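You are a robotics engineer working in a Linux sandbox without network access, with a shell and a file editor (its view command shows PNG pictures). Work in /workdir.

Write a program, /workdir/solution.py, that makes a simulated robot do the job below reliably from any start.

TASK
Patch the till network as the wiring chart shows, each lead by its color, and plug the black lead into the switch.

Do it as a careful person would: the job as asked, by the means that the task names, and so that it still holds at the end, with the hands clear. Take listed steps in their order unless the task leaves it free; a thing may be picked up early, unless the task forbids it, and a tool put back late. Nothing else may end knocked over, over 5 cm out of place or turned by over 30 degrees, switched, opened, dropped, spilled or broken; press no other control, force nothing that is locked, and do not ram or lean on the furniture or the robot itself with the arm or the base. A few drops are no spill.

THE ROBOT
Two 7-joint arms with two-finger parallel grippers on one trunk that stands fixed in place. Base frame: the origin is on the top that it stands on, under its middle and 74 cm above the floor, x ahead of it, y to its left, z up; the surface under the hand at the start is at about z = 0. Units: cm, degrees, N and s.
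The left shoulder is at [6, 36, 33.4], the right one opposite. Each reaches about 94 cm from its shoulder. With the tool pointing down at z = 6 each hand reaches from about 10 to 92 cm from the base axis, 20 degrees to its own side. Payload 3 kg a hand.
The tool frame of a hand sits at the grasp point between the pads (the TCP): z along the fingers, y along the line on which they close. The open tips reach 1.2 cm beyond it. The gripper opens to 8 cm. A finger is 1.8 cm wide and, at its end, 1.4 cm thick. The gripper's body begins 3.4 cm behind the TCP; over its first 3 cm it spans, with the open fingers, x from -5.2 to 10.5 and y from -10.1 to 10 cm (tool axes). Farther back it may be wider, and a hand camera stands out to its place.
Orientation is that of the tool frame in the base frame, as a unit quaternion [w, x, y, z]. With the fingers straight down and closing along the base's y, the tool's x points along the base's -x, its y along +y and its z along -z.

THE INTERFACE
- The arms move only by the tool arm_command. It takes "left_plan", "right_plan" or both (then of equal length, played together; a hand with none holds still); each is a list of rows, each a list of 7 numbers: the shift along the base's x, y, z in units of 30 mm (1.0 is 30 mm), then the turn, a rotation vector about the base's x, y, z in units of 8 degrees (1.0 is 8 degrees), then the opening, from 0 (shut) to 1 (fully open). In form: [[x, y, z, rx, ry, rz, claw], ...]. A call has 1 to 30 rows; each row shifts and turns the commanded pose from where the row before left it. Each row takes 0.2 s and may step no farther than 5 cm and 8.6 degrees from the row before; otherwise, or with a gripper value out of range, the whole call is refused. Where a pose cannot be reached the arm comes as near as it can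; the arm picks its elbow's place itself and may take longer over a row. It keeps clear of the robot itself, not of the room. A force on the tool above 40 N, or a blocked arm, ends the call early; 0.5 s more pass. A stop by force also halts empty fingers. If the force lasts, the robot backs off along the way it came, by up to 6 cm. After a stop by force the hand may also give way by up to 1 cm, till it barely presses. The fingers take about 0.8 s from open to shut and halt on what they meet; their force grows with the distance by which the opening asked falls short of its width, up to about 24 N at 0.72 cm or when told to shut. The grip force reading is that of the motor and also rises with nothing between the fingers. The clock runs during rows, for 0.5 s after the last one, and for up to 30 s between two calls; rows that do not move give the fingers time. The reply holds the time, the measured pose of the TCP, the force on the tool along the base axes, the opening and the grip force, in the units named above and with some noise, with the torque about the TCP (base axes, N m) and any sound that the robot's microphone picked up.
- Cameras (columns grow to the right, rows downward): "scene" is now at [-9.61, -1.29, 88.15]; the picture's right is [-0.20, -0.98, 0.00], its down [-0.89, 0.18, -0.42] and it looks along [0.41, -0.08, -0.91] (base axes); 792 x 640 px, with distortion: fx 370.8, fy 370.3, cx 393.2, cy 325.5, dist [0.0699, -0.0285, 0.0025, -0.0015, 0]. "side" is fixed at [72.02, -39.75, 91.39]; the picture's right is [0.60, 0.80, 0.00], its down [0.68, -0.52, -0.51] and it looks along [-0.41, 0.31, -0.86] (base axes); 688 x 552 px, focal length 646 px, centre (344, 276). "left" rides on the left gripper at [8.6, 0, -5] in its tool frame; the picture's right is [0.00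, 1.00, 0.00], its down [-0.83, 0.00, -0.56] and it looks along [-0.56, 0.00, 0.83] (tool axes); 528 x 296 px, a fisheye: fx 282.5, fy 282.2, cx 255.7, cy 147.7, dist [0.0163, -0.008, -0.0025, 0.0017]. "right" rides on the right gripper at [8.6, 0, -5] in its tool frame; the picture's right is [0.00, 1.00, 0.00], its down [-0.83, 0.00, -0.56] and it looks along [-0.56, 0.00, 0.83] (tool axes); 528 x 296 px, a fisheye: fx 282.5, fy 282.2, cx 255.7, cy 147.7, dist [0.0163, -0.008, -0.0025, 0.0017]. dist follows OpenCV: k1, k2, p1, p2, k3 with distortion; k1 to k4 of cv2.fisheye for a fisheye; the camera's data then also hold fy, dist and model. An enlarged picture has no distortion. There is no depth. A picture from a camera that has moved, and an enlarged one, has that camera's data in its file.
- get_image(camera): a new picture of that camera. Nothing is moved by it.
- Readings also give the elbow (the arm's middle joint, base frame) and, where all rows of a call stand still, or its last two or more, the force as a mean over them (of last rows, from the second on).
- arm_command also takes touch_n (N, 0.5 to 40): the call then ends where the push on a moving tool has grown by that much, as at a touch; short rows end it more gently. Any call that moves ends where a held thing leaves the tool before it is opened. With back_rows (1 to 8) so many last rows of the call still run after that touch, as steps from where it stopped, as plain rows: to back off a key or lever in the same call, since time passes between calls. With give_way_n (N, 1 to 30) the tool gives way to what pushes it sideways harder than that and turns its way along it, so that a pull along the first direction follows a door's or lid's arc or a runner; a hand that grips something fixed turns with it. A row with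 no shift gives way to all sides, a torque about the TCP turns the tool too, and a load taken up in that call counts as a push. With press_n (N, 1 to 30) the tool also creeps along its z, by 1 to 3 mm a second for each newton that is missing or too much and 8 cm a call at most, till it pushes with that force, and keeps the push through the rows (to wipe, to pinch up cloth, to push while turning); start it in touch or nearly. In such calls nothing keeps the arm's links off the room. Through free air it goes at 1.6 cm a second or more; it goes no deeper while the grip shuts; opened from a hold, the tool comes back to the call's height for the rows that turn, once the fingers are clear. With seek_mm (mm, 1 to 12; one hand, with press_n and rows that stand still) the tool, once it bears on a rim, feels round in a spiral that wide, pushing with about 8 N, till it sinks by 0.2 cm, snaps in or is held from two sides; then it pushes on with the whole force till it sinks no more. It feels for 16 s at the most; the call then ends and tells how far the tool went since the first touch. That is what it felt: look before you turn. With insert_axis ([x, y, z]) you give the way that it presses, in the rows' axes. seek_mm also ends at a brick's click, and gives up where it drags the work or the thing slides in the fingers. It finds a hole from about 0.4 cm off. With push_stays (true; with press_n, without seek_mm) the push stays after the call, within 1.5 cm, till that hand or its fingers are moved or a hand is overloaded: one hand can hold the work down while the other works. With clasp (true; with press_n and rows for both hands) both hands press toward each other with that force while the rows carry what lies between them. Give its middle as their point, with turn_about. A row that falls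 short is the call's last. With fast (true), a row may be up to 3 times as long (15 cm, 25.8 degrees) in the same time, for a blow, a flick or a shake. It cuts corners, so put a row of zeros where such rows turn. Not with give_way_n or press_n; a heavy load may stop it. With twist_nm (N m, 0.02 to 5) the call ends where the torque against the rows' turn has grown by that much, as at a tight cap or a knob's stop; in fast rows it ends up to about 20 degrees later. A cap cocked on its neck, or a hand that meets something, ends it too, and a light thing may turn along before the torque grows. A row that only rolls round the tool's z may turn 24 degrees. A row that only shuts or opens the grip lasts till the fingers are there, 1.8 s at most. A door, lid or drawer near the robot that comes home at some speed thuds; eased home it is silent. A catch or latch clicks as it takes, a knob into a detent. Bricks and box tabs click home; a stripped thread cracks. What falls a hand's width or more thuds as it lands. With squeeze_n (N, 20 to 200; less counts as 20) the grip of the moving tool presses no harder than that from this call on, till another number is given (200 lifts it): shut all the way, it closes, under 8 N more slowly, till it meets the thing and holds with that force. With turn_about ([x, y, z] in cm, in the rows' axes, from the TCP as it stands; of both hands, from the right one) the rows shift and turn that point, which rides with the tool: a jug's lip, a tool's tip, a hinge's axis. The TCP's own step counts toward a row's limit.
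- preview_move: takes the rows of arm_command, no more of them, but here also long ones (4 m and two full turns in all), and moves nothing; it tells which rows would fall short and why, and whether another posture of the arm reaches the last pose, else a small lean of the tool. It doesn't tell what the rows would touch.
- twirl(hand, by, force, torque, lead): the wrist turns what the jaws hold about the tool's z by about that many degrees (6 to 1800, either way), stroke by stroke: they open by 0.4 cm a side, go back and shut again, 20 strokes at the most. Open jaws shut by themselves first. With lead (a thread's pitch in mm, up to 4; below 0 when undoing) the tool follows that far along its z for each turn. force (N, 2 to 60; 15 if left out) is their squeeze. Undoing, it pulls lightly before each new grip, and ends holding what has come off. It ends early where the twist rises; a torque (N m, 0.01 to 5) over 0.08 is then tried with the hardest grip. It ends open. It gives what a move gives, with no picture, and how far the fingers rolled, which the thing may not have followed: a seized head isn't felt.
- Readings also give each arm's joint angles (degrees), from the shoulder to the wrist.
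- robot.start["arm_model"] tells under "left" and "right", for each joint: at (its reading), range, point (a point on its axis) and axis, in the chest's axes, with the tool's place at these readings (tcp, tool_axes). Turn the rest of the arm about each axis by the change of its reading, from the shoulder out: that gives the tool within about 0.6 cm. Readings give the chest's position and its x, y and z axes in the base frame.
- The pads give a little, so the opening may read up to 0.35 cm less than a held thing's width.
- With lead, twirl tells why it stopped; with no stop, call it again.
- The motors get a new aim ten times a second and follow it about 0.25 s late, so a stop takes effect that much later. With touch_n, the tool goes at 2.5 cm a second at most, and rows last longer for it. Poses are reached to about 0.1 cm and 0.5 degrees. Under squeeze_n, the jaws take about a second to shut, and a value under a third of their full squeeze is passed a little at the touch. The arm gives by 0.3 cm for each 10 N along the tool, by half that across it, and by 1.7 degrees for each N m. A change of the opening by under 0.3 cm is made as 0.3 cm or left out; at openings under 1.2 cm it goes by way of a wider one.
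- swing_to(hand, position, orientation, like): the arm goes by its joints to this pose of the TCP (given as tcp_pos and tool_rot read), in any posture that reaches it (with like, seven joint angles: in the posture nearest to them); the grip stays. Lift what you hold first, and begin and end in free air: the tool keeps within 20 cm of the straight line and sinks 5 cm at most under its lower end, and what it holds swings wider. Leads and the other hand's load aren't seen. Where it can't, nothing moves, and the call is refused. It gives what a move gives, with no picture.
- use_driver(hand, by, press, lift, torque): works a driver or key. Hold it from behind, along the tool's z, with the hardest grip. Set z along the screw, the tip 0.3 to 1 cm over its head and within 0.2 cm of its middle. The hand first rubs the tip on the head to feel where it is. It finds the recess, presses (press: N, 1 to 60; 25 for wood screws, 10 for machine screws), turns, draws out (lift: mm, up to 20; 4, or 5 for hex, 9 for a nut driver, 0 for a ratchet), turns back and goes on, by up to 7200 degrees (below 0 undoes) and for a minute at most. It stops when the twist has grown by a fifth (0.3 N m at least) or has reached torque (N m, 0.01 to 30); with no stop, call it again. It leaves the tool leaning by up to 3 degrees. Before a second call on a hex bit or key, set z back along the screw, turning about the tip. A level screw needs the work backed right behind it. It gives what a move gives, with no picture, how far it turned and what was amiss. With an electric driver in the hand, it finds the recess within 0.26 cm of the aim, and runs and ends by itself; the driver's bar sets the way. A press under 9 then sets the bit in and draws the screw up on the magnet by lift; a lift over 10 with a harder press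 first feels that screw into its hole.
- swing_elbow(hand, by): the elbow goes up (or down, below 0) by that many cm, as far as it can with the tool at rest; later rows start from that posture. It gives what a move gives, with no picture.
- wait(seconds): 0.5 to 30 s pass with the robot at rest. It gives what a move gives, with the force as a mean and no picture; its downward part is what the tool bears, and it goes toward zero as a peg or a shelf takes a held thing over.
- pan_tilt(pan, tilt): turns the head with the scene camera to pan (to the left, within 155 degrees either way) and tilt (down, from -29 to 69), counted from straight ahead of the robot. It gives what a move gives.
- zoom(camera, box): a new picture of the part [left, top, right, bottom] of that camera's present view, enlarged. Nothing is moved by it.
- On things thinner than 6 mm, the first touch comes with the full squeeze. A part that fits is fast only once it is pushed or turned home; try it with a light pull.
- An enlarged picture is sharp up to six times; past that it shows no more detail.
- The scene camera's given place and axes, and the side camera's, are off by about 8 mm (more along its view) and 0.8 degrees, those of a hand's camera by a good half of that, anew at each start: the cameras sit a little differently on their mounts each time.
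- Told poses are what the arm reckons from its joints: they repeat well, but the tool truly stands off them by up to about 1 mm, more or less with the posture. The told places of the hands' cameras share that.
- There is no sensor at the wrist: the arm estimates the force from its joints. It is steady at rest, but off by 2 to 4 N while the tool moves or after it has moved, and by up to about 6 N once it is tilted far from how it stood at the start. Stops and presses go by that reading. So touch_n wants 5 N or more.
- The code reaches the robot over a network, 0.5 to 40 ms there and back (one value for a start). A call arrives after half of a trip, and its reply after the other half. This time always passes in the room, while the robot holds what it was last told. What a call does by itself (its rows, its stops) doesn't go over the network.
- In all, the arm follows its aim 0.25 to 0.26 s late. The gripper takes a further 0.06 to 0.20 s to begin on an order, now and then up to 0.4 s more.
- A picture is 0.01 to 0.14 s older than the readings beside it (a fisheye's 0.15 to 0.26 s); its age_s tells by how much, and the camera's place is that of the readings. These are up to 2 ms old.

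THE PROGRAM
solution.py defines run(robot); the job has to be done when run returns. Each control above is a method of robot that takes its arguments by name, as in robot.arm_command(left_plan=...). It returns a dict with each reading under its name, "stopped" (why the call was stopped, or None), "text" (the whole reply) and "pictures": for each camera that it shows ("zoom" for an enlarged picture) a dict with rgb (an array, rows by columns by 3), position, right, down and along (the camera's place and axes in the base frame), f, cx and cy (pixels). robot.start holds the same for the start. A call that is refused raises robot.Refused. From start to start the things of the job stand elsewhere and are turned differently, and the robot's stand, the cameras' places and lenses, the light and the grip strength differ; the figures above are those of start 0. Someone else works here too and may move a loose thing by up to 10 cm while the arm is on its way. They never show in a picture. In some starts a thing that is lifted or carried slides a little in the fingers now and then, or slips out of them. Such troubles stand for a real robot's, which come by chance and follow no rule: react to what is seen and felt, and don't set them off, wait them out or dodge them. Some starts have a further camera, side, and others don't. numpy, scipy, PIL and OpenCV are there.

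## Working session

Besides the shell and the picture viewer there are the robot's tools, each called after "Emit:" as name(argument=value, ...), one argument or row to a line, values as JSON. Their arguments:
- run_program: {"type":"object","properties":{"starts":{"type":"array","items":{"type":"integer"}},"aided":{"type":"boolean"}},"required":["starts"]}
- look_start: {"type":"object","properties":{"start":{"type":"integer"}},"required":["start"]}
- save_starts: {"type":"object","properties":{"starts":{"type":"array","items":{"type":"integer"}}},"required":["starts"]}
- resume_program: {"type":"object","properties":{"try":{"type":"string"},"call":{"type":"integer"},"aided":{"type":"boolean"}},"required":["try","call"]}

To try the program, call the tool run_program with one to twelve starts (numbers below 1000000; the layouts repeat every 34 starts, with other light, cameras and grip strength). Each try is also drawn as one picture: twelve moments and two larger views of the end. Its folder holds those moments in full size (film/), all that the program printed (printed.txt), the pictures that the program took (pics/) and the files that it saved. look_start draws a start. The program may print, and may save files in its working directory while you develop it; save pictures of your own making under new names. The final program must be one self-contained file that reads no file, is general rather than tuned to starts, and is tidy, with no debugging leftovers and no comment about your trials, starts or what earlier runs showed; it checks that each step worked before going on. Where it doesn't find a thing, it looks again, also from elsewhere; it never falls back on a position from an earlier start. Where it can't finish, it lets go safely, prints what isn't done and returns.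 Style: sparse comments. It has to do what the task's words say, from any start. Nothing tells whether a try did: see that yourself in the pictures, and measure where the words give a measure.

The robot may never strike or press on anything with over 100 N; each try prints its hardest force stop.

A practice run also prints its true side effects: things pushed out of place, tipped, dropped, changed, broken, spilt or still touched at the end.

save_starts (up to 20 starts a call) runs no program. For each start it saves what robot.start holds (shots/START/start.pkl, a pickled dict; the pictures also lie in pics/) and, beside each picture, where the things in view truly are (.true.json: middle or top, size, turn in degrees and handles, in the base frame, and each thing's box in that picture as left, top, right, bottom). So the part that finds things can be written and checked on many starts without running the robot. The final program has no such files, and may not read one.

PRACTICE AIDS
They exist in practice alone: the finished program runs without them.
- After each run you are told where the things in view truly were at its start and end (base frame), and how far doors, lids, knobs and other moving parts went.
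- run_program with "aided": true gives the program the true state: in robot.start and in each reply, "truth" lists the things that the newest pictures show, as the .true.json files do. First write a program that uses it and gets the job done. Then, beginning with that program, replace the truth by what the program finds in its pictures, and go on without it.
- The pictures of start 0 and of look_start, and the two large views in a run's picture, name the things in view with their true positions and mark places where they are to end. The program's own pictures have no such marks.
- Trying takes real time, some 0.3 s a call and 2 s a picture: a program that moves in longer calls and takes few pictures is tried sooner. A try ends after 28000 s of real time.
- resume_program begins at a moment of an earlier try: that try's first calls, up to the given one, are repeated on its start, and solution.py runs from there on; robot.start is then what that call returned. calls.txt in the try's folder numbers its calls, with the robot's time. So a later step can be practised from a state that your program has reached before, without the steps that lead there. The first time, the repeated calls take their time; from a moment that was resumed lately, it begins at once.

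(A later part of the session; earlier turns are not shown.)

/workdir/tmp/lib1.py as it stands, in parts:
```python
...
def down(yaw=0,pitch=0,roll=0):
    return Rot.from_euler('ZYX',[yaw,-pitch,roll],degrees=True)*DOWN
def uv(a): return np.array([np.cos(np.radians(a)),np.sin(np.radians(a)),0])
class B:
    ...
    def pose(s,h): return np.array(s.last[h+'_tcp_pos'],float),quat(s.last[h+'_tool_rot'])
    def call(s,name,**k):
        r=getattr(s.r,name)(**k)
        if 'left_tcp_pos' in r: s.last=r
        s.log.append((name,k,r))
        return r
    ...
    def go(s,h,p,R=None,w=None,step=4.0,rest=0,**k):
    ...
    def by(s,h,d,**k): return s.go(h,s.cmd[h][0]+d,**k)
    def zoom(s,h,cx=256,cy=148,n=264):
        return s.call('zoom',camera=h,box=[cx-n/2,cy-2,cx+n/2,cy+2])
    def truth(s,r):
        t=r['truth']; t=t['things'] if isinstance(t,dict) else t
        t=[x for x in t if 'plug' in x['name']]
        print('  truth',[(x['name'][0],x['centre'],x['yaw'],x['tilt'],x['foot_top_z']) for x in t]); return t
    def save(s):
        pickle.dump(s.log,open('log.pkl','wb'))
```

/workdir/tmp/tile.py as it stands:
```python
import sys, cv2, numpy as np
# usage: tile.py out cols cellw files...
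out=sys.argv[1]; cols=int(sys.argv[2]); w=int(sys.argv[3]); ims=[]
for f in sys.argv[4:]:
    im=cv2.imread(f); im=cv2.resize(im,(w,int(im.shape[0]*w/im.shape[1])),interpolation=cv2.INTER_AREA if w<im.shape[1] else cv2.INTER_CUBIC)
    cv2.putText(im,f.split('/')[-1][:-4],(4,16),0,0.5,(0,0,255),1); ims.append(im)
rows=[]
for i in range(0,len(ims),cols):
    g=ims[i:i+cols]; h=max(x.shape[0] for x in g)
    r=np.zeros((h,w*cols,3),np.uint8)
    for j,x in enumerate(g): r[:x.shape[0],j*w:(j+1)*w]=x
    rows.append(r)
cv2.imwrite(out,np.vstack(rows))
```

Emit:
run_program(
  starts=[0],
  aided=true,
)

```text
start 0: the program ran to its end; ended at 81 s after 70 calls; force stops 0; side effects: none; picture: runs/006_start0/film.png
truly, at the start (base frame, cm): yellow patch lead middle [21.3, -5.8, 0.3]; yellow plug middle [16.1, 17.5, 0.7], turned 12.0 degrees; yellow plug middle [26.3, -29.2, 0.7], turned -168.0 degrees; green patch lead middle [30.0, 5.2, 0.5]; green plug middle [23.3, 28.1, 0.7], turned 14.0 degrees; green plug middle [35.1, -18.1, 0.7], turned -174.0 degrees; red patch lead middle [28.3, -1.2, 0.3]; red plug middle [32.5, 21.9, 0.7], turned -24.0 degrees; red plug middle [30.3, -24.9, 0.7], turned -169.0 degrees; black power lead middle [30.1, -41.8, 0.6]; black plug middle [30.6, -37.1, 0.7], turned -62.0 degrees; chrome spout nut middle [43.6, -58.0, 0.6], turned -90.0 degrees; faucet lever middle [38.6, -50.2, 0.8], turned 0.0 degrees; wiring chart middle [61.6, -11.8, 13.3], turned -88.0 degrees; red valve cartridge middle [35.8, -58.0, 2.7], turned -70.0 degrees; chrome valve cover middle [43.6, -65.5, 1.6], turned -90.0 degrees
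truly, at the end (base frame, cm): yellow patch lead middle [21.3, -5.8, 0.3]; yellow plug middle [16.1, 17.5, 0.7], turned 12.0 degrees; yellow plug middle [26.3, -29.2, 0.7], turned -168.0 degrees; green patch lead middle [29.5, -2.3, 1.2]; green plug middle [38.9, 12.7, 3.4], turned -90.0 degrees; green plug middle [37.4, -22.8, 0.7], turned -147.0 degrees; red patch lead middle [28.3, -1.2, 0.3]; red plug middle [32.5, 21.9, 0.7], turned -24.0 degrees; red plug middle [30.3, -24.8, 0.7], turned -169.0 degrees; black power lead middle [30.1, -41.8, 0.6]; black plug middle [30.6, -37.1, 0.7], turned -62.0 degrees; red valve cartridge middle [35.8, -58.0, 2.7], turned -70.0 degrees; chrome spout nut middle [43.6, -58.0, 0.6], turned -90.0 degrees; faucet lever middle [38.6, -50.2, 0.8], turned 0.0 degrees; chrome valve cover middle [43.6, -65.5, 1.6], turned -90.0 degrees; bonnet nut middle [35.8, -65.5, 0.8], turned -90.0 degrees
27, 3.96] F [-5.3, -0.1, 1.1] T [0.06, -0.01, -0.01] w 0.0 17.0 None 69.0 []
60 go left err [-0.41  0.05 -0.04] [ 0.  -0.3  0. ] q [ 48  30   4 128  -6  23  58] [38.47, -7.27, 3.96] F [-14.0, 1.7, 3.3] T [-0.04, -0.22, 0.07] w 0.0 16.6 None 70.2 []
61 go left err [-0.7   0.05 -0.05] [ 0.1 -0.5  0. ] q [ 48  30   4 128  -7  23  58] [38.48, -7.27, 3.95] F [-21.9, 3.4, 5.4] T [-0.07, -0.41, 0.16] w 0.0 16.2 None 71.3 []
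  truth [('y', [16.1, 17.5, 0.7], 12.0, 90, [0.0, 1.4]), ('y', [26.3, -29.2, 0.7], -168.0, 90, [0.0, 1.4]), ('g', [38.9, 12.7, 3.4], -90.0, 91, [2.7, 4.1]), ('g', [37.4, -22.8, 0.7], -147.0, 90, [0.0, 1.4]), ('r', [32.5, 21.9, 0.7], -24.0, 90, [0.0, 1.4]), ('r', [30.3, -24.8, 0.7], -169.0, 90, [0.0, 1.4]), ('b', [30.6, -37.1, 0.7], -62.0, 90, [0.0, 1.4])]
63 go left err [-0.41  0.05 -0.04] [ 0.1 -0.3  0. ] q [ 48  30   4 128  -6  23  58] [38.47, -7.27, 3.96] F [-14.6, 1.6, 3.6] T [0.06, -0.24, 0.07] w 0.0 17.0 None 72.5 []
64 go left err [-0.12  0.05 -0.04] [ 0.1 -0.2  0. ] q [ 48  30   4 128  -6  23  58] [38.46, -7.27, 3.96] F [-6.6, 0.0, 1.6] T [0.1, -0.06, 0.0] w 0.0 16.5 None 73.6 []
65 go left err [-0.11  0.07 -0.03] [ 0.1 -0.3  0. ] q [ 48  30   4 128  -6  23  58] [38.47, -7.25, 3.97] F [-0.7, -0.6, 0.2] T [0.08, 0.13, -0.04] w 3.2 0.1 None 75.2 []
66 go left err [ 0.02  0.08 -0.07] [0.1 0.2 0. ] q [ 46  20   6 129  -4  31  56] [38.6, -7.24, 10.93] F [0.3, 0.5, -1.1] T [0.03, 0.32, -0.1] w 3.2 0.0 None 76.1 []
  truth [('y', [16.1, 17.5, 0.7], 12.0, 90, [0.0, 1.4]), ('y', [26.3, -29.2, 0.7], -168.0, 90, [0.0, 1.4]), ('g', [38.9, 12.7, 3.4], -90.0, 91, [2.7, 4.1]), ('g', [37.4, -22.8, 0.7], -147.0, 90, [0.0, 1.4]), ('r', [32.5, 21.9, 0.7], -24.0, 90, [0.0, 1.4]), ('r', [30.3, -24.8, 0.7], -169.0, 90, [0.0, 1.4]), ('b', [30.6, -37.1, 0.7], -62.0, 90, [0.0, 1.4])]
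68 go left err [0.05 0.03 0.  ] [0.  0.2 0. ] q [ 41  -7   6 131   1  56  46] [40.05, 0.03, 30.0] F [-0.3, -0.8, -2.1] T [0.24, 0.27, -0.1] w 3.2 0.0 None 77.9 []
69 go left err [0.09 0.12 0.04] [-0.1  0.1 -0.4] q [ 10 -35 -34 144 -20  68   8] [40.09, 55.12, 35.04] F [-0.3, -1.1, -1.0] T [0.16, -0.04, 0.0] w 3.2 0.1 None 81.4 []
  truth [('y', [16.1, 17.5, 0.7], 12.0, 90, [0.0, 1.4]), ('y', [26.3, -29.2, 0.7], -168.0, 90, [0.0, 1.4]), ('g', [38.9, 12.7, 3.4], -90.0, 91, [2.7, 4.1]), ('g', [37.4, -22.8, 0.7], -147.0, 90, [0.0, 1.4]), ('r', [32.5, 21.9, 0.7], -24.0, 90, [0.0, 1.4]), ('r', [30.3, -24.8, 0.7], -169.0, 90, [0.0, 1.4]), ('b', [30.6, -37.1, 0.7], -62.0, 90, [0.0, 1.4])]
```

```bash
cd /workdir; grep -v truth runs/006_start0/printed.txt | cut -c1-260 | head -52; python3 tmp/tile.py tmp/a.png 5 390 $(ls runs/006_start0/pics/*.png | grep -v 000_)
```

```text
2 go left err [0.   0.05 0.  ] [0. 0. 0.] q [ -1 -32 -26 144 -15  66   3] [40.0, 55.05, 35.0] F [-0.3, -1.7, -0.9] T [0.23, 0.04, -0.05] w 8.0 0.1 None 4.3 []
3 go right err [-0.05 -0.03  0.02] [ 0.   0.  -0.1] q [-25 -29  -4 145  -2  64  -8] [39.95, -55.03, 35.02] F [-0.8, 0.9, -0.4] T [-0.02, -0.05, -0.19] w 8.0 0.1 None 5.7 []
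5 go right err [-0.02  0.02 -0.05] [ 0.1  0.1 -0.2] q [ 13  -8  33 132   6  55  -9] [39.98, 0.02, 29.95] F [0.7, -1.0, -1.4] T [0.01, 0.1, -0.05] w 3.22 0.0 None 9.2 []
6 go right err [ 0.07 -0.02 -0.03] [ 0.1  0.2 -0.1] q [ 44  44  35 101 -33  46 -10] [23.55, 27.35, 9.32] F [-0.9, 0.4, -0.3] T [-0.16, -0.13, -0.04] w 3.22 0.1 None 12.5 []
7 go right err [ 0.07  0.02 -0.05] [ 0.1  0.1 -0.1] q [ 47  53  30  97 -38  40  -7] [23.55, 27.39, 1.3] F [0.6, 1.4, 0.2] T [-0.13, 0.09, -0.03] w 3.22 0.2 None 16.3 []
9 go right err [ 0.08  0.02 -0.05] [ 0.1  0.1 -0.1] q [ 47  53  30  97 -38  40  -7] [23.56, 27.39, 1.3] F [0.6, 1.8, 0.6] T [-0.15, 0.08, -0.03] w 1.46 24.1 None 18.0 []
11 go right err [ 0.08 -0.01 -0.16] [ 0.1  0.1 -0.2] q [ 45  48  33  99 -36  43  -8] [23.56, 27.36, 5.19] F [-0.1, 0.5, -0.8] T [-0.03, 0.13, -0.08] w 1.46 24.1 None 19.0 []
13 go right err [ 0.08 -0.01 -0.13] [ 0.   0.1 -0.3] q [ 46  29  14 125 -14  27  71] [32.89, 12.65, 5.92] F [-0.6, 1.3, 0.1] T [-0.23, -0.04, -0.09] w 1.46 23.8 None 22.4 []
16 go right err [ 0.07 -0.04 -0.14] [ 0.   0.  -0.2] q [ 45  34  12 120 -15  27  68] [36.28, 12.62, 3.91] F [0.4, 0.9, -0.2] T [-0.08, 0.04, 0.02] w 1.46 23.8 None 24.2 []
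19 go right err [ 0.04  0.05 -0.13] [ 0.   0.  -0.2] q [ 45  34  12 120 -15  27  68] [36.55, 12.71, 3.92] F [0.6, 0.5, -0.7] T [-0.13, 0.02, -0.11] w 1.46 23.9 None 25.4 []
20 go right err [ 0.05  0.05 -0.14] [ 0.   0.  -0.2] q [ 44  34  12 120 -15  28  68] [36.86, 12.71, 3.91] F [1.1, 0.9, -1.1] T [-0.11, 0.25, -0.18] w 1.46 24.0 None 26.5 []
21 go right err [-0.07  0.1  -0.12] [ 0.   0.  -0.2] q [ 44  34  12 119 -15  28  68] [37.04, 12.76, 3.93] F [-1.9, 0.1, 0.6] T [-0.14, 0.16, -0.22] w 1.46 23.9 None 27.7 []
22 go right err [-0.09  0.09 -0.1 ] [ 0.   0.1 -0.2] q [ 44  34  12 119 -15  28  68] [37.32, 12.75, 3.95] F [-3.1, -0.7, -0.7] T [-0.12, 0.06, -0.07] w 1.46 23.9 None 28.8 []
23 go right err [-0.26  0.1  -0.08] [-0.1  0.1 -0.2] q [ 44  35  12 119 -15  28  67] [37.45, 12.76, 3.97] F [-6.8, -1.8, 0.8] T [-0.01, -0.01, -0.01] w 1.46 24.0 None 30.0 []
24 go right err [-0.45  0.07 -0.07] [-0.1  0.2 -0.1] q [ 44  35  12 119 -14  28  67] [37.56, 12.73, 3.98] F [-12.0, -3.0, 2.7] T [-0.07, -0.02, -0.09] w 1.46 24.2 None 31.1 []
25 go right err [-0.49  0.08 -0.07] [-0.1  0.2  0. ] q [ 43  35  13 118 -16  29  68] [37.82, 12.74, 3.98] F [-13.0, -2.6, 2.6] T [0.01, -0.01, -0.1] w 1.46 23.9 None 32.2 []
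26 go right err [-0.53  0.09 -0.1 ] [-0.2  0.2  0. ] q [ 42  35  13 118 -16  29  67] [38.08, 12.75, 3.95] F [-14.5, -2.7, 4.0] T [-0.16, 0.02, -0.17] w 1.46 24.5 None 33.4 ['heard: snap']
27 go right err [-0.83  0.09 -0.1 ] [-0.2  0.5  0. ] q [ 42  35  14 118 -16  29  67] [38.08, 12.75, 3.95] F [-22.1, -5.1, 8.3] T [-0.19, 0.04, -0.22] w 1.46 23.8 None 34.5 []
28 go right err [-1.11  0.09 -0.1 ] [-0.5  0.6  0.1] q [ 42  35  14 118 -16  30  67] [38.1, 12.75, 3.95] F [-28.7, -7.3, 10.0] T [-0.2, 0.08, -0.22] w 1.46 23.5 None 35.6 []
30 go right err [0.3 0.  0. ] [ 0.1  0.  -0. ] q [ 42  35  14 118 -16  29  67] [38.1, 12.75, 3.95] F [-21.8, -5.6, 8.2] T [-0.19, 0.12, -0.15] w 1.46 24.0 None 36.8 []
31 go right err [0.59 0.   0.  ] [ 0.2 -0.1 -0. ] q [ 42  35  14 118 -16  29  67] [38.09, 12.75, 3.95] F [-15.2, -3.4, 6.0] T [-0.19, 0.09, -0.1] w 1.46 24.3 None 38.0 []
32 go right err [0.6 0.  0. ] [ 0.2 -0.1 -0. ] q [ 42  35  14 118 -16  29  67] [38.1, 12.75, 3.95] F [0.2, 0.9, 0.3] T [-0.16, 0.02, -0.14] w 3.25 0.0 None 39.3 []
33 go right err [ 1.14  0.   -0.03] [ 0.2 -0.6  0. ] q [ 40  27  16 119 -12  36  64] [38.64, 12.75, 10.92] F [-0.4, 1.9, 1.8] T [-0.04, -0.01, -0.09] w 3.25 0.1 None 40.4 []
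35 go right err [0.02 0.01 0.03] [ 0.5  0.1 -0.2] q [ 30  -7  16 132   3  55  45] [40.02, 0.01, 30.03] F [-1.7, 1.2, 0.0] T [-0.05, -0.19, -0.02] w 3.25 0.1 None 42.2 []
36 go right err [ 0.01 -0.01  0.06] [ 0.2 -0.2 -0.3] q [ -1 -32 -25 144 -14  66   3] [40.01, -55.01, 35.06] F [-0.3, 0.3, -0.5] T [-0.12, -0.12, -0.14] w 3.25 0.0 None 45.7 []
38 go left err [-0.05 -0.08 -0.01] [0.3 0.1 0. ] q [ 34  -7  12 131   2  56  17] [39.95, -0.08, 29.99] F [-0.2, 0.6, 0.9] T [0.03, -0.03, -0.09] w 3.23 0.0 None 49.3 []
39 go left err [-0.04 -0.05 -0.06] [-0.1 -0.1  0.3] q [ 47  39  16 101 -15  42  15] [36.95, -22.22, 9.29] F [0.1, -0.4, 0.5] T [0.21, 0.14, -0.03] w 3.23 0.1 None 51.6 []
40 go left err [-0.05 -0.05  5.93] [-0.1 -0.1  0.3] q [ 48  41  16 101 -16  40  15] [36.94, -22.22, 7.28] F [-0.5, 0.5, 1.3] T [0.14, 0.08, 0.0] w 3.25 0.1 stopped in row 2 (left hand): the force on the tool changed by as much as was asked; the commanded pose 
42 go left err [-0.01  0.   -0.01] [0. 0. 0.] q [ 48  41  16 101 -16  40  15] [36.93, -22.22, 7.27] F [-0.4, 0.2, 0.5] T [0.11, 0.1, 0.01] w 0.0 16.7 None 54.5 []
44 go left err [ 0.02  0.04 -0.08] [0. 0. 0.] q [ 47  37  17 102 -15  44  14] [36.96, -22.18, 11.2] F [-0.4, -0.7, -1.3] T [0.27, 0.08, -0.22] w 0.0 16.2 None 55.6 []
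46 go left err [ 0.07  0.08 -0.02] [-0.2 -0.1 -0.3] q [ 52  23   6 135  -6  22  62] [32.85, -7.24, 5.98] F [-1.2, -1.2, 1.0] T [0.23, -0.15, 0.03] w 0.0 16.8 None 58.0 []
49 go left err [ 0.02  0.03 -0.06] [-0.1  0.  -0.1] q [ 50  28   5 130  -6  22  59] [36.2, -7.29, 3.94] F [-0.6, -0.4, 1.0] T [0.07, 0.11, 0.02] w 0.0 16.1 None 59.9 []
52 go left err [ 0.07  0.03 -0.04] [ 0.   0.  -0.1] q [ 49  28   5 130  -6  22  59] [36.55, -7.29, 3.96] F [-1.3, -0.9, 0.0] T [0.26, 0.12, 0.01] w 0.0 16.7 None 61.1 []
53 go left err [ 0.02  0.02 -0.04] [ 0.   0.  -0.1] q [ 49  29   5 130  -6  22  59] [36.8, -7.3, 3.96] F [-1.3, -1.3, 0.3] T [0.18, 0.09, -0.14] w 0.0 16.5 None 62.2 []
54 go left err [ 0.06  0.08 -0.02] [ 0.   0.  -0.1] q [ 49  29   5 129  -6  22  58] [37.14, -7.24, 3.98] F [-0.9, -1.3, 0.5] T [0.12, 0.01, -0.12] w 0.0 16.8 None 63.4 []
55 go left err [ 0.    0.06 -0.04] [ 0.   0.  -0.1] q [ 48  29   5 129  -6  22  58] [37.38, -7.26, 3.96] F [-0.5, -1.0, 0.1] T [0.1, 0.02, -0.08] w 0.0 16.8 None 64.5 []
56 go left err [ 0.06  0.06 -0.03] [ 0.   0.  -0.1] q [ 48  29   5 128  -6  22  58] [37.74, -7.26, 3.97] F [-0.5, -0.6, 0.3] T [0.24, 0.06, -0.06] w 0.0 16.8 None 65.6 []
57 go left err [ 0.07  0.08 -0.04] [ 0.   0.  -0.1] q [ 48  29   5 128  -6  23  58] [38.05, -7.24, 3.96] F [-0.7, -0.3, 0.3] T [0.1, 0.04, -0.05] w 0.0 16.8 None 66.8 []
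58 go left err [ 0.11  0.06 -0.05] [ 0.   0.  -0.1] q [ 48  30   5 128  -6  23  57] [38.39, -7.26, 3.95] F [-0.4, -0.7, -0.1] T [0.08, 0.03, -0.09] w 0.0 17.0 None 67.9 []
59 go left err [-0.12  0.05 -0.04] [ 0.  -0.1  0. ] q [ 48  30   5 128  -6  23  58] [38.46, -7.27, 3.96] F [-5.3, -0.1, 1.1] T [0.06, -0.01, -0.01] w 0.0 17.0 None 69.0 []
60 go left err [-0.41  0.05 -0.04] [ 0.  -0.3  0. ] q [ 48  30   4 128  -6  23  58] [38.47, -7.27, 3.96] F [-14.0, 1.7, 3.3] T [-0.04, -0.22, 0.07] w 0.0 16.6 None 70.2 []
61 go left err [-0.7   0.05 -0.05] [ 0.1 -0.5  0. ] q [ 48  30   4 128  -7  23  58] [38.48, -7.27, 3.95] F [-21.9, 3.4, 5.4] T [-0.07, -0.41, 0.16] w 0.0 16.2 None 71.3 []
63 go left err [-0.41  0.05 -0.04] [ 0.1 -0.3  0. ] q [ 48  30   4 128  -6  23  58] [38.47, -7.27, 3.96] F [-14.6, 1.6, 3.6] T [0.06, -0.24, 0.07] w 0.0 17.0 None 72.5 []
64 go left err [-0.12  0.05 -0.04] [ 0.1 -0.2  0. ] q [ 48  30   4 128  -6  23  58] [38.46, -7.27, 3.96] F [-6.6, 0.0, 1.6] T [0.1, -0.06, 0.0] w 0.0 16.5 None 73.6 []
65 go left err [-0.11  0.07 -0.03] [ 0.1 -0.3  0. ] q [ 48  30   4 128  -6  23  58] [38.47, -7.25, 3.97] F [-0.7, -0.6, 0.2] T [0.08, 0.13, -0.04] w 3.2 0.1 None 75.2 []
66 go left err [ 0.02  0.08 -0.07] [0.1 0.2 0. ] q [ 46  20   6 129  -4  31  56] [38.6, -7.24, 10.93] F [0.3, 0.5, -1.1] T [0.03, 0.32, -0.1] w 3.2 0.0 None 76.1 []
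68 go left err [0.05 0.03 0.  ] [0.  0.2 0. ] q [ 41  -7   6 131   1  56  46] [40.05, 0.03, 30.0] F [-0.3, -0.8, -2.1] T [0.24, 0.27, -0.1] w 3.2 0.0 None 77.9 []
69 go left err [0.09 0.12 0.04] [-0.1  0.1 -0.4] q [ 10 -35 -34 144 -20  68   8] [40.09, 55.12, 35.04] F [-0.3, -1.1, -1.0] T [0.16, -0.04, 0.0] w 3.2 0.1 None 81.4 []
```

View /workdir/tmp/a.png

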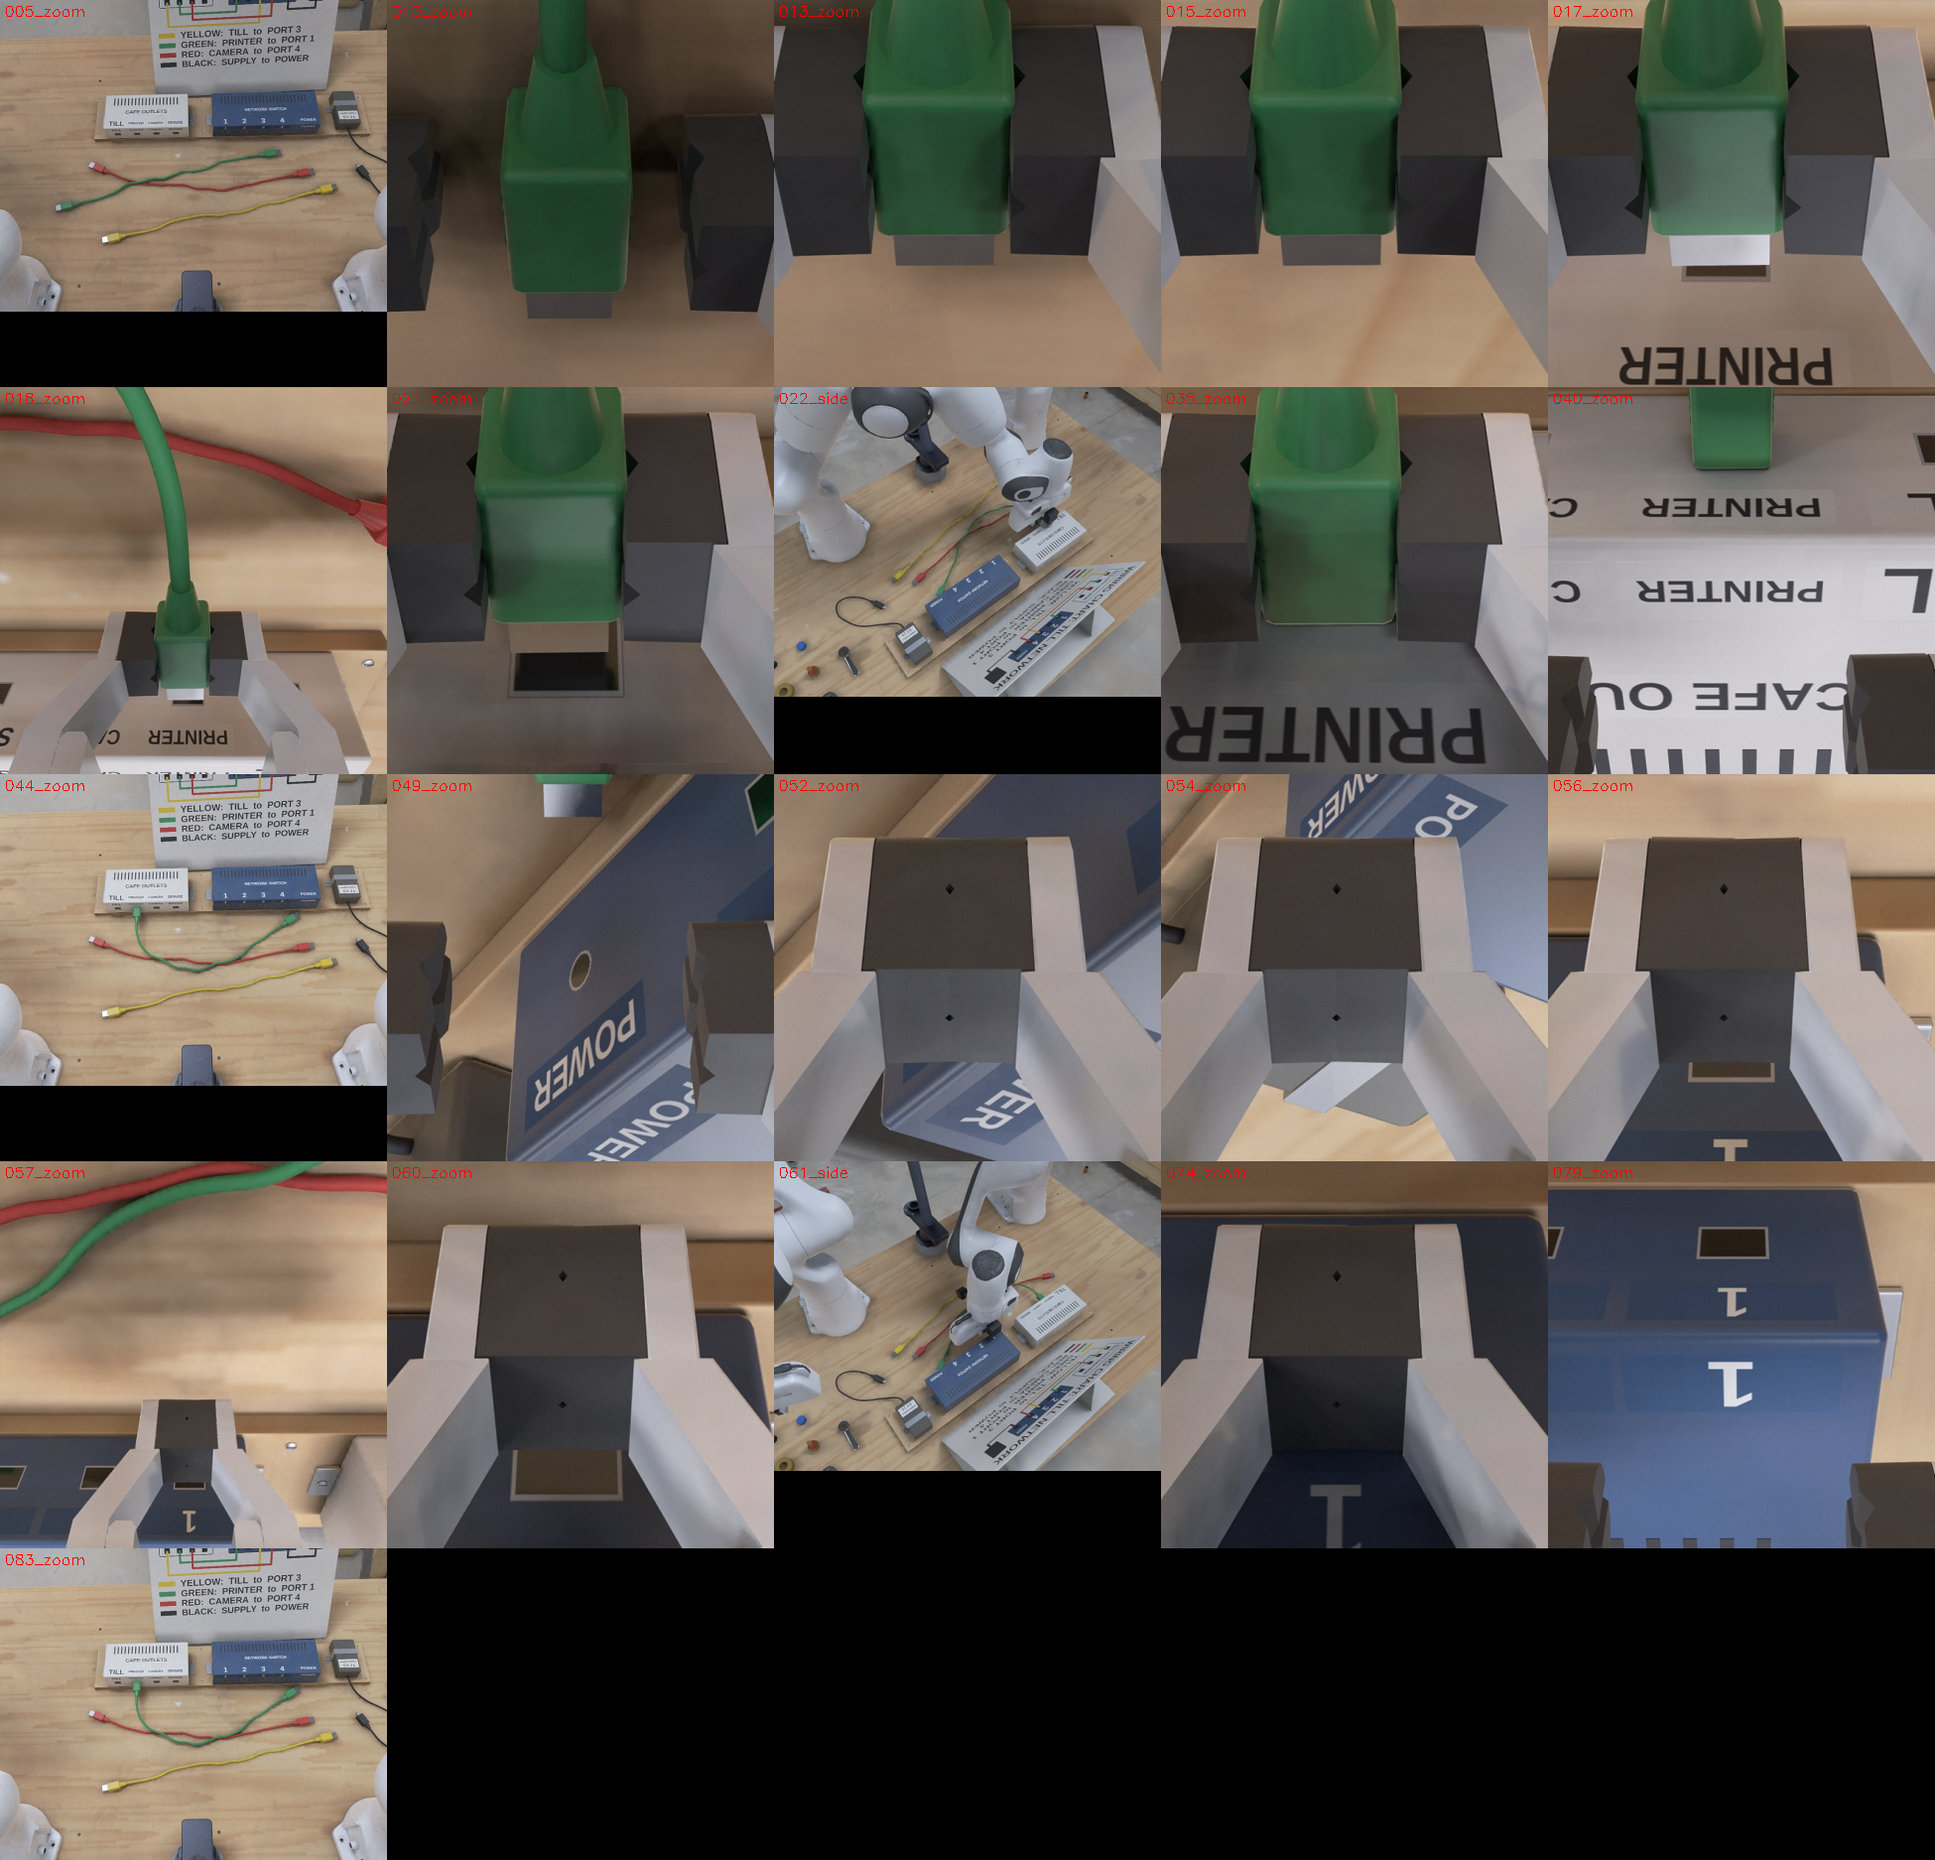

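```bash
cd /workdir; cat tmp/lib1.py > solution.py; cat >> solution.py <<'E'
def run(robot):
    b=B(robot); t=time.time()
    try: work(b)
    finally: b.save(); print('real',time.time()-t)
def work(b):
    b.call('pan_tilt',pan=0,tilt=62)
    park={'left':([35,58,38],down(30)),'right':([35,-58,38],down(-30))}
    for h in park: b.go(h,*park[h])
    def look(): return b.truth(b.call('zoom',camera='scene',box=[230,230,570,450]))
    def get(col,side):
        t=[x for x in look() if x['name'].startswith(col)]
        t=max(t,key=lambda x:side*x['centre'][1])
        return np.array(t['centre']),(t['yaw']+90+180)%360-180
    def home(h):
        b.go(h,[38,0,30],down(0)); b.go(h,*park[h])
    def job(h,col,side,port):
        c,yaw=get(col,side)
        R=down(yaw); g=c-0.75*uv(yaw); g[2]=1.35
        b.go(h,[38,0,30],down(yaw/2),w=0.4)
        b.go(h,g+[0,0,8],R)
        b.go(h,g,R,step=2,touch_n=14)
        b.by(h,[0,0,0],w=0)
        b.by(h,[0,0,4],step=2)
        t=np.array(port)+[-2.65,0,0.7]
        b.go(h,t+[-4,0,2],down(0),step=2)
        b.go(h,t+[-0.6,0,0],down(0),step=1,rest=2)
        b.zoom(h,256,250,130)
        b.by(h,[1.0,0,0],rest=2,step=0.3)
        for i in range(8):
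            r=b.by(h,[0.3,0,0],rest=2)
            if r[h+'_contact_force'][0]<-28 or r['stopped'] or 'snap' in r['text']: break
        b.go(h,b.pose(h)[0])
        b.by(h,[0,0,0],w=0.4)
        b.by(h,[0,0,7])
        home(h)
    # tilted pinch of the green right plug
    h='left'; c,yaw=get('green',-1); g=c-0.65*uv(yaw); g[2]=1.9; R=down(yaw,0,13)
    print('tool y',R.apply([0,1,0]),'z',R.apply([0,0,1]))
    g-=R.apply([0,0,1])*[1,1,0]*0.9
    b.go(h,[38,0,30],down(yaw/2),w=0.33)
    b.go(h,g-R.apply([0,0,7]),R); b.go(h,g,R,touch_n=14,step=2); b.zoom(h,256,240,150)
    b.by(h,[0,0,0],w=0); b.truth(b.zoom(h,256,240,150)); b.by(h,[0,0,3],step=1); b.truth(b.zoom(h,256,240,150))
    b.by(h,[-15,3,0],step=2); b.by(h,[0,0,-2.9],step=1); b.by(h,[0,0,0],w=0.4); b.by(h,[0,0,8]); b.truth(b.zoom(h,256,150,200))
    # cable pinch of the red lead
    g=np.array([29.0,-17.5,1.3]); R=down(-80)
    b.go(h,g+[0,0,7],R,w=0.3); b.zoom(h,256,150,200); b.go(h,g,R,touch_n=14,step=2); b.zoom(h,256,240,150)
    b.by(h,[0,0,0],w=0); b.zoom(h,256,240,150); b.by(h,[0,0,3],step=1); b.truth(b.zoom(h,256,240,250))
    b.go(h,g+[2,2,3],down(-60),step=2); b.by(h,[0,0,-2.9],step=1); b.truth(b.zoom(h,256,240,250)); b.by(h,[0,0,0],w=0.4); b.by(h,[0,0,8]); b.truth(b.zoom(h,256,150,200))
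    home(h)
    # press and drag of the red left plug
    h='right'; c,yaw=get('red',1); g=c-0.65*uv(yaw); g[2]=2.6
    b.go(h,[38,0,30],down(0),w=0); b.go(h,g+[0,0,4],down(0,4)); b.go(h,g+[0,0,-0.25],touch_n=14,step=1,rest=2); b.zoom(h,256,220,150)
    b.by(h,[-3,0,0],step=0.5,rest=2); b.truth(b.zoom(h,256,220,150)); b.by(h,[-4,0,0],step=0.5,rest=2); b.by(h,[0,0,6]); b.truth(b.zoom(h,256,170,150))
    home(h)
    job('right','yellow',1,[39.43,17.1,3.4])
    job('left','yellow',-1,[39.47,-15.71,3.35])
    look()
E
```

```text
(no output)
```

Emit:
run_program(
  starts=[0],
  aided=true,
)

```text
start 0: the program ran to its end; ended at 132 s after 89 calls; force stops 0; side effects: none; picture: runs/007_start0/film.png
truly, at the start (base frame, cm): yellow patch lead middle [21.3, -5.8, 0.3]; yellow plug middle [16.1, 17.5, 0.7], turned 12.0 degrees; yellow plug middle [26.3, -29.2, 0.7], turned -168.0 degrees; green patch lead middle [30.0, 5.2, 0.5]; green plug middle [23.3, 28.1, 0.7], turned 14.0 degrees; green plug middle [35.1, -18.1, 0.7], turned -174.0 degrees; red patch lead middle [28.3, -1.2, 0.3]; red plug middle [32.5, 21.9, 0.7], turned -24.0 degrees; red plug middle [30.3, -24.9, 0.7], turned -169.0 degrees; black power lead middle [30.1, -41.8, 0.6]; black plug middle [30.6, -37.1, 0.7], turned -62.0 degrees; chrome spout nut middle [43.6, -58.0, 0.6], turned -90.0 degrees; faucet lever middle [38.6, -50.2, 0.8], turned 0.0 degrees; wiring chart middle [61.6, -11.8, 13.3], turned -88.0 degrees; red valve cartridge middle [35.8, -58.0, 2.7], turned -70.0 degrees; chrome valve cover middle [43.6, -65.5, 1.6], turned -90.0 degrees
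truly, at the end (base frame, cm): yellow patch lead middle [26.1, 1.1, 1.3]; yellow plug middle [38.9, 17.1, 3.4], turned -90.0 degrees; yellow plug middle [24.7, -22.0, 0.7], turned -173.0 degrees; green patch lead middle [23.1, 9.7, 0.4]; green plug middle [23.2, 33.5, 0.7], turned -5.0 degrees; green plug middle [21.6, -14.0, 0.7], turned 166.0 degrees; red patch lead middle [26.7, -0.3, 0.3]; red plug middle [25.5, 23.0, 0.7], turned -14.0 degrees; red plug middle [35.0, -22.4, 0.7], turned -152.0 degrees; black power lead middle [30.1, -41.8, 0.6]; black plug middle [30.6, -37.1, 0.7], turned -62.0 degrees; red valve cartridge middle [35.8, -58.0, 2.7], turned -70.0 degrees; bonnet nut middle [35.8, -65.5, 0.8], turned -90.0 degrees; chrome valve cover middle [43.6, -65.5, 1.6], turned -90.0 degrees; blue index button middle [28.0, -58.0, 0.6], turned -90.0 degrees; faucet lever middle [38.6, -50.2, 0.8], turned 0.0 degrees
.7, 4.04] F [-0.8, 0.5, -0.7] T [-0.05, 0.03, -0.04] w 0.0 18.0 None 114.7 []
77 go left err [-0.04  0.04 -0.03] [0.  0.1 0. ] q [ 66  37  -7 113   9  30  52] [37.78, -15.67, 4.02] F [-2.0, 0.6, -0.3] T [-0.05, -0.11, 0.0] w 0.0 17.8 None 115.8 []
78 go left err [ 0.01  0.01 -0.02] [0.  0.1 0. ] q [ 66  37  -7 113   9  31  52] [38.13, -15.7, 4.03] F [-2.2, 0.7, 0.0] T [-0.07, 0.01, -0.1] w 0.0 17.3 None 116.9 []
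79 go left err [-0.04  0.    0.  ] [0.  0.1 0. ] q [ 65  37  -7 112   9  31  52] [38.38, -15.71, 4.05] F [-2.2, 0.3, -0.5] T [0.13, 0.08, -0.08] w 0.0 17.3 None 118.1 []
80 go left err [-0.27 -0.01  0.  ] [ 0.   0.  -0.1] q [ 66  37  -7 112   9  31  52] [38.45, -15.72, 4.05] F [-7.3, 1.5, 0.8] T [0.1, -0.02, -0.1] w 0.0 17.4 None 119.2 []
81 go left err [-0.56 -0.01  0.  ] [ 0.  -0.1 -0.1] q [ 66  37  -8 112   9  31  52] [38.46, -15.72, 4.05] F [-14.1, 4.1, 2.4] T [0.04, -0.16, -0.05] w 0.0 18.0 None 120.3 []
82 go left err [-0.86 -0.01 -0.01] [ 0.1 -0.3 -0.1] q [ 66  37  -8 112   8  31  52] [38.46, -15.72, 4.04] F [-21.7, 6.3, 4.4] T [0.04, -0.34, 0.01] w 0.0 17.4 None 121.5 []
83 go left err [-1.15 -0.01 -0.01] [ 0.1 -0.5 -0.1] q [ 66  37  -8 112   8  31  52] [38.47, -15.72, 4.04] F [-29.3, 8.7, 6.3] T [-0.03, -0.51, 0.07] w 0.0 17.5 None 122.6 []
84 go left err [0. 0. 0.] [0. 0. 0.] q [ 66  37  -8 112   8  31  52] [38.47, -15.72, 4.04] F [-29.2, 8.6, 6.4] T [0.01, -0.51, 0.07] w 0.0 17.5 None 123.4 []
85 go left err [0.01 0.01 0.01] [-0.1 -0.3  0.1] q [ 66  37  -8 112   8  30  53] [38.48, -15.71, 4.05] F [-1.8, -0.1, 0.0] T [0.16, 0.0, -0.16] w 3.2 0.0 None 125.3 []
86 go left err [1.08 0.04 0.02] [-0.2  0.2  0.1] q [ 66  30  -9 113   7  38  53] [39.55, -15.68, 11.06] F [-0.4, -0.8, -1.5] T [0.36, 0.09, -0.13] w 3.2 0.2 None 126.3 []
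87 go left err [ 0.07  0.   -0.02] [ 0.1  0.  -0.1] q [ 61  -9 -13 134  -2  55  50] [38.07, 0.0, 29.98] F [-0.2, -1.5, -0.6] T [0.29, 0.14, -0.14] w 3.2 0.0 None 128.2 []
88 go left err [ 0.01  0.01 -0.04] [-0.1  0.2 -0.1] q [ 22 -54 -46 142 -35  83  26] [35.01, 58.01, 37.96] F [-1.0, -0.9, 0.0] T [0.33, -0.07, -0.1] w 3.2 0.1 None 131.8 []
  truth [('y', [38.9, 17.1, 3.4], -90.0, 90, [2.7, 4.1]), ('y', [24.7, -22.0, 0.7], -173.0, 90, [0.0, 1.4]), ('g', [23.2, 33.5, 0.7], -5.0, 90, [0.0, 1.4]), ('g', [21.6, -14.0, 0.7], 166.0, 86, [-0.1, 1.6]), ('r', [25.5, 23.0, 0.7], -14.0, 90, [0.0, 1.4]), ('r', [35.0, -22.4, 0.7], -152.0, 90, [0.0, 1.4]), ('b', [30.6, -37.1, 0.7], -62.0, 90, [0.0, 1.4])]
real 149.26631236076355
```

```bash
cd /workdir; sed -E 's/ q \[[^]]*\]//; s/ T \[[^]]*\]//; s/, \[0.0, 1.4\]//g; s/, 0.7\]/]/g; s/\(.b.,.*//' runs/007_start0/printed.txt | cut -c1-290 | sed -n '4,90p' | grep -v "None [0-9.]* \[\]$" ; echo; sed -E 's/ q \[[^]]*\]//; s/ T \[[^]]*\]//' runs/007_start0/printed.txt | grep -E "^(7|9|11|20|22|33|34|36|38|39|65|66|67|68) " | cut -c1-200; python3 tmp/tile.py tmp/a.png 5 390 $(ls runs/007_start0/pics/*.png | grep -v 000_)
```

```text
tool y [0.96903236 0.10184941 0.22495105] z [ 0.22371875  0.02351379 -0.97437006]
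  truth [('y', [16.1, 17.5], 12.0, 90), ('y', [26.3, -29.2], -168.0, 90), ('g', [23.3, 28.1], 14.0, 90), ('g', [35.2, -18.1, 0.8], -174.0, 90, [0.0, 1.5]), ('r', [32.5, 21.9], -24.0, 90), ('r', [30.3, -24.9], -169.0, 90), 
  truth [('y', [16.1, 17.5], 12.0, 90), ('y', [26.3, -29.2], -168.0, 90), ('g', [23.3, 28.0], 15.0, 90), ('g', [35.2, -18.1, 3.6], -174.0, 90, [2.9, 4.4]), ('r', [32.5, 21.9], -24.0, 90), ('r', [30.3, -24.9], -169.0, 90), 
  truth [('y', [16.1, 17.5], 12.0, 90), ('y', [26.3, -29.2], -168.0, 90), ('g', [23.1, 30.4], 21.0, 90), ('g', [20.1, -15.1], -179.0, 90), ('r', [32.5, 21.9], -24.0, 90), ('r', [30.3, -24.9], -169.0, 90), 
  truth [('y', [16.1, 17.5], 12.0, 90), ('y', [26.3, -29.2], -168.0, 90), ('g', [23.1, 30.4], 21.0, 90), ('g', [20.1, -15.1], -179.0, 90), ('r', [32.4, 21.8], -23.0, 90), ('r', [30.3, -24.7, 2.1], -168.0, 73, [0.8, 3.4]), 
  truth [('y', [16.1, 17.5], 12.0, 90), ('y', [26.3, -29.2], -168.0, 90), ('g', [23.1, 30.4], 21.0, 90), ('g', [20.1, -15.1], -179.0, 90), ('r', [32.5, 22.7], -24.0, 90), ('r', [35.0, -22.1, 0.8], -150.0, 81, [-0.2, 1.8]), 
  truth [('y', [16.1, 17.5], 12.0, 90), ('y', [26.3, -29.2], -168.0, 90), ('g', [23.1, 30.4], 21.0, 90), ('g', [20.1, -15.1], -179.0, 90), ('r', [32.5, 22.7], -24.0, 90), ('r', [35.0, -22.2], -149.0, 90), 
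  truth [('y', [16.1, 17.5], 12.0, 90), ('y', [26.3, -29.2], -168.0, 90), ('g', [23.1, 30.4], 21.0, 90), ('g', [20.1, -15.1], -179.0, 90), ('r', [32.5, 22.7], -24.0, 90), ('r', [35.0, -22.2], -149.0, 90), 
  truth [('y', [16.1, 17.5], 12.0, 90), ('y', [26.3, -29.2], -168.0, 90), ('g', [23.3, 31.3], 13.0, 90), ('g', [20.1, -15.2], 180.0, 89), ('r', [29.8, 22.8, 0.8], -24.0, 92, [0.0, 1.6]), ('r', [35.0, -22.4], -149.0, 90), 
  truth [('y', [16.1, 17.5], 12.0, 90), ('y', [26.3, -29.2], -168.0, 90), ('g', [23.5, 32.4], -6.0, 90), ('g', [20.0, -15.3], 178.0, 89), ('r', [25.6, 22.9], -17.0, 90), ('r', [35.0, -22.4], -152.0, 90), 
  truth [('y', [16.1, 17.5], 12.0, 90), ('y', [26.3, -29.2], -168.0, 90), ('g', [23.5, 32.4], -6.0, 90), ('g', [20.0, -15.3], 178.0, 89), ('r', [25.6, 22.9], -17.0, 90), ('r', [35.0, -22.4], -152.0, 90), 
60 go right err [-0.55  0.03  0.09] [-0.2  0.3  0.3] [38.13, 17.13, 4.19] F [-13.3, -2.1, 0.4] w 1.42 24.5 None 86.9 ['heard: snap']
  truth [('y', [38.9, 17.1, 3.4], -90.0, 90, [2.7, 4.1]), ('y', [24.7, -21.9], -170.0, 90), ('g', [23.2, 33.6], -5.0, 90), ('g', [21.2, -14.0], 166.0, 86, [-0.1, 1.6]), ('r', [25.5, 23.0], -15.0, 90), ('r', [35.0, -22.4], -152.0, 90), 
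71 go left err [0.11 0.05 0.05] [-0.   0.2 -0. ] [24.68, -21.11, 5.4] F [0.0, -0.8, 0.2] w 0.0 17.5 stopped in row 2 (left hand): the held thing left the tool; the commanded pose is now the measured one 107.2 ['stopped in row 2 (left hand): the held thing left the tool; the commanded pose 
  truth [('y', [38.9, 17.1, 3.4], -90.0, 90, [2.7, 4.1]), ('y', [24.7, -22.0], -173.0, 90), ('g', [23.2, 33.5], -5.0, 90), ('g', [21.6, -14.0], 166.0, 86, [-0.1, 1.6]), ('r', [25.5, 23.0], -14.0, 90), ('r', [35.0, -22.4], -152.0, 90), 
real 149.26631236076355

7 go left err [ 0.01 -0.06 -0.01] [ 0.1 -0.1 -0. ] [34.84, -17.53, 1.89] F [-0.7, -0.1, 0.5] w 2.67 0.0 None 17.6 []
9 go left err [ 0.11 -0.09  0.12] [ 0.  -0.3  0.1] [34.94, -17.56, 2.02] F [0.1, 0.3, 2.0] w 1.47 23.6 None 18.6 []
11 go left err [ 0.02 -0.09  0.  ] [ 0.  -0.1  0.1] [34.85, -17.56, 4.9] F [-0.2, -0.6, -1.7] w 1.46 24.3 None 20.0 []
20 go left err [ 0.01 -0.05 -0.04] [ 0.  -0.3  0.1] [29.01, -17.55, 1.26] F [-0.5, 0.6, 6.4] w 2.35 0.0 None 29.9 []
22 go left err [ 0.   -0.05 -0.04] [ 0.  -0.2  0.1] [29.0, -17.55, 1.26] F [-0.3, -2.0, 1.8] w 0.43 23.8 None 31.1 []
33 go left err [ 0.01  0.01 -0.08] [-0.1 -0.1  0. ] [35.01, 58.01, 37.92] F [-0.5, -1.2, -0.6] w 3.23 0.0 None 42.5 []
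36 go right err [-0.03  0.1   0.  ] [ 0.1  0.3 -0.2] [32.21, 22.21, 6.6] F [-1.0, 2.0, 0.5] w 0.0 19.0 None 48.5 []
39 go right err [0.19 0.12 0.37] [ 0.  -0.2 -0.2] [29.43, 22.23, 2.72] F [3.1, 1.7, 5.7] w 0.0 19.1 None 53.3 []
65 go right err [-0.05  0.03  0.13] [ 0.2 -0.1 -0. ] [34.95, -57.97, 38.13] F [-0.6, 1.4, -0.2] w 3.23 0.0 None 95.0 []
67 go left err [ 0.06  0.01 -0.03] [-0.2  0.2 -0.2] [38.06, 0.01, 29.97] F [0.3, 0.6, 0.4] w 3.23 0.0 None 98.7 []
68 go left err [ 0.12 -0.06  0.09] [-0.   0.2 -0. ] [24.69, -21.22, 9.44] F [-1.3, 0.7, 0.2] w 3.23 0.0 None 101.2 []
```

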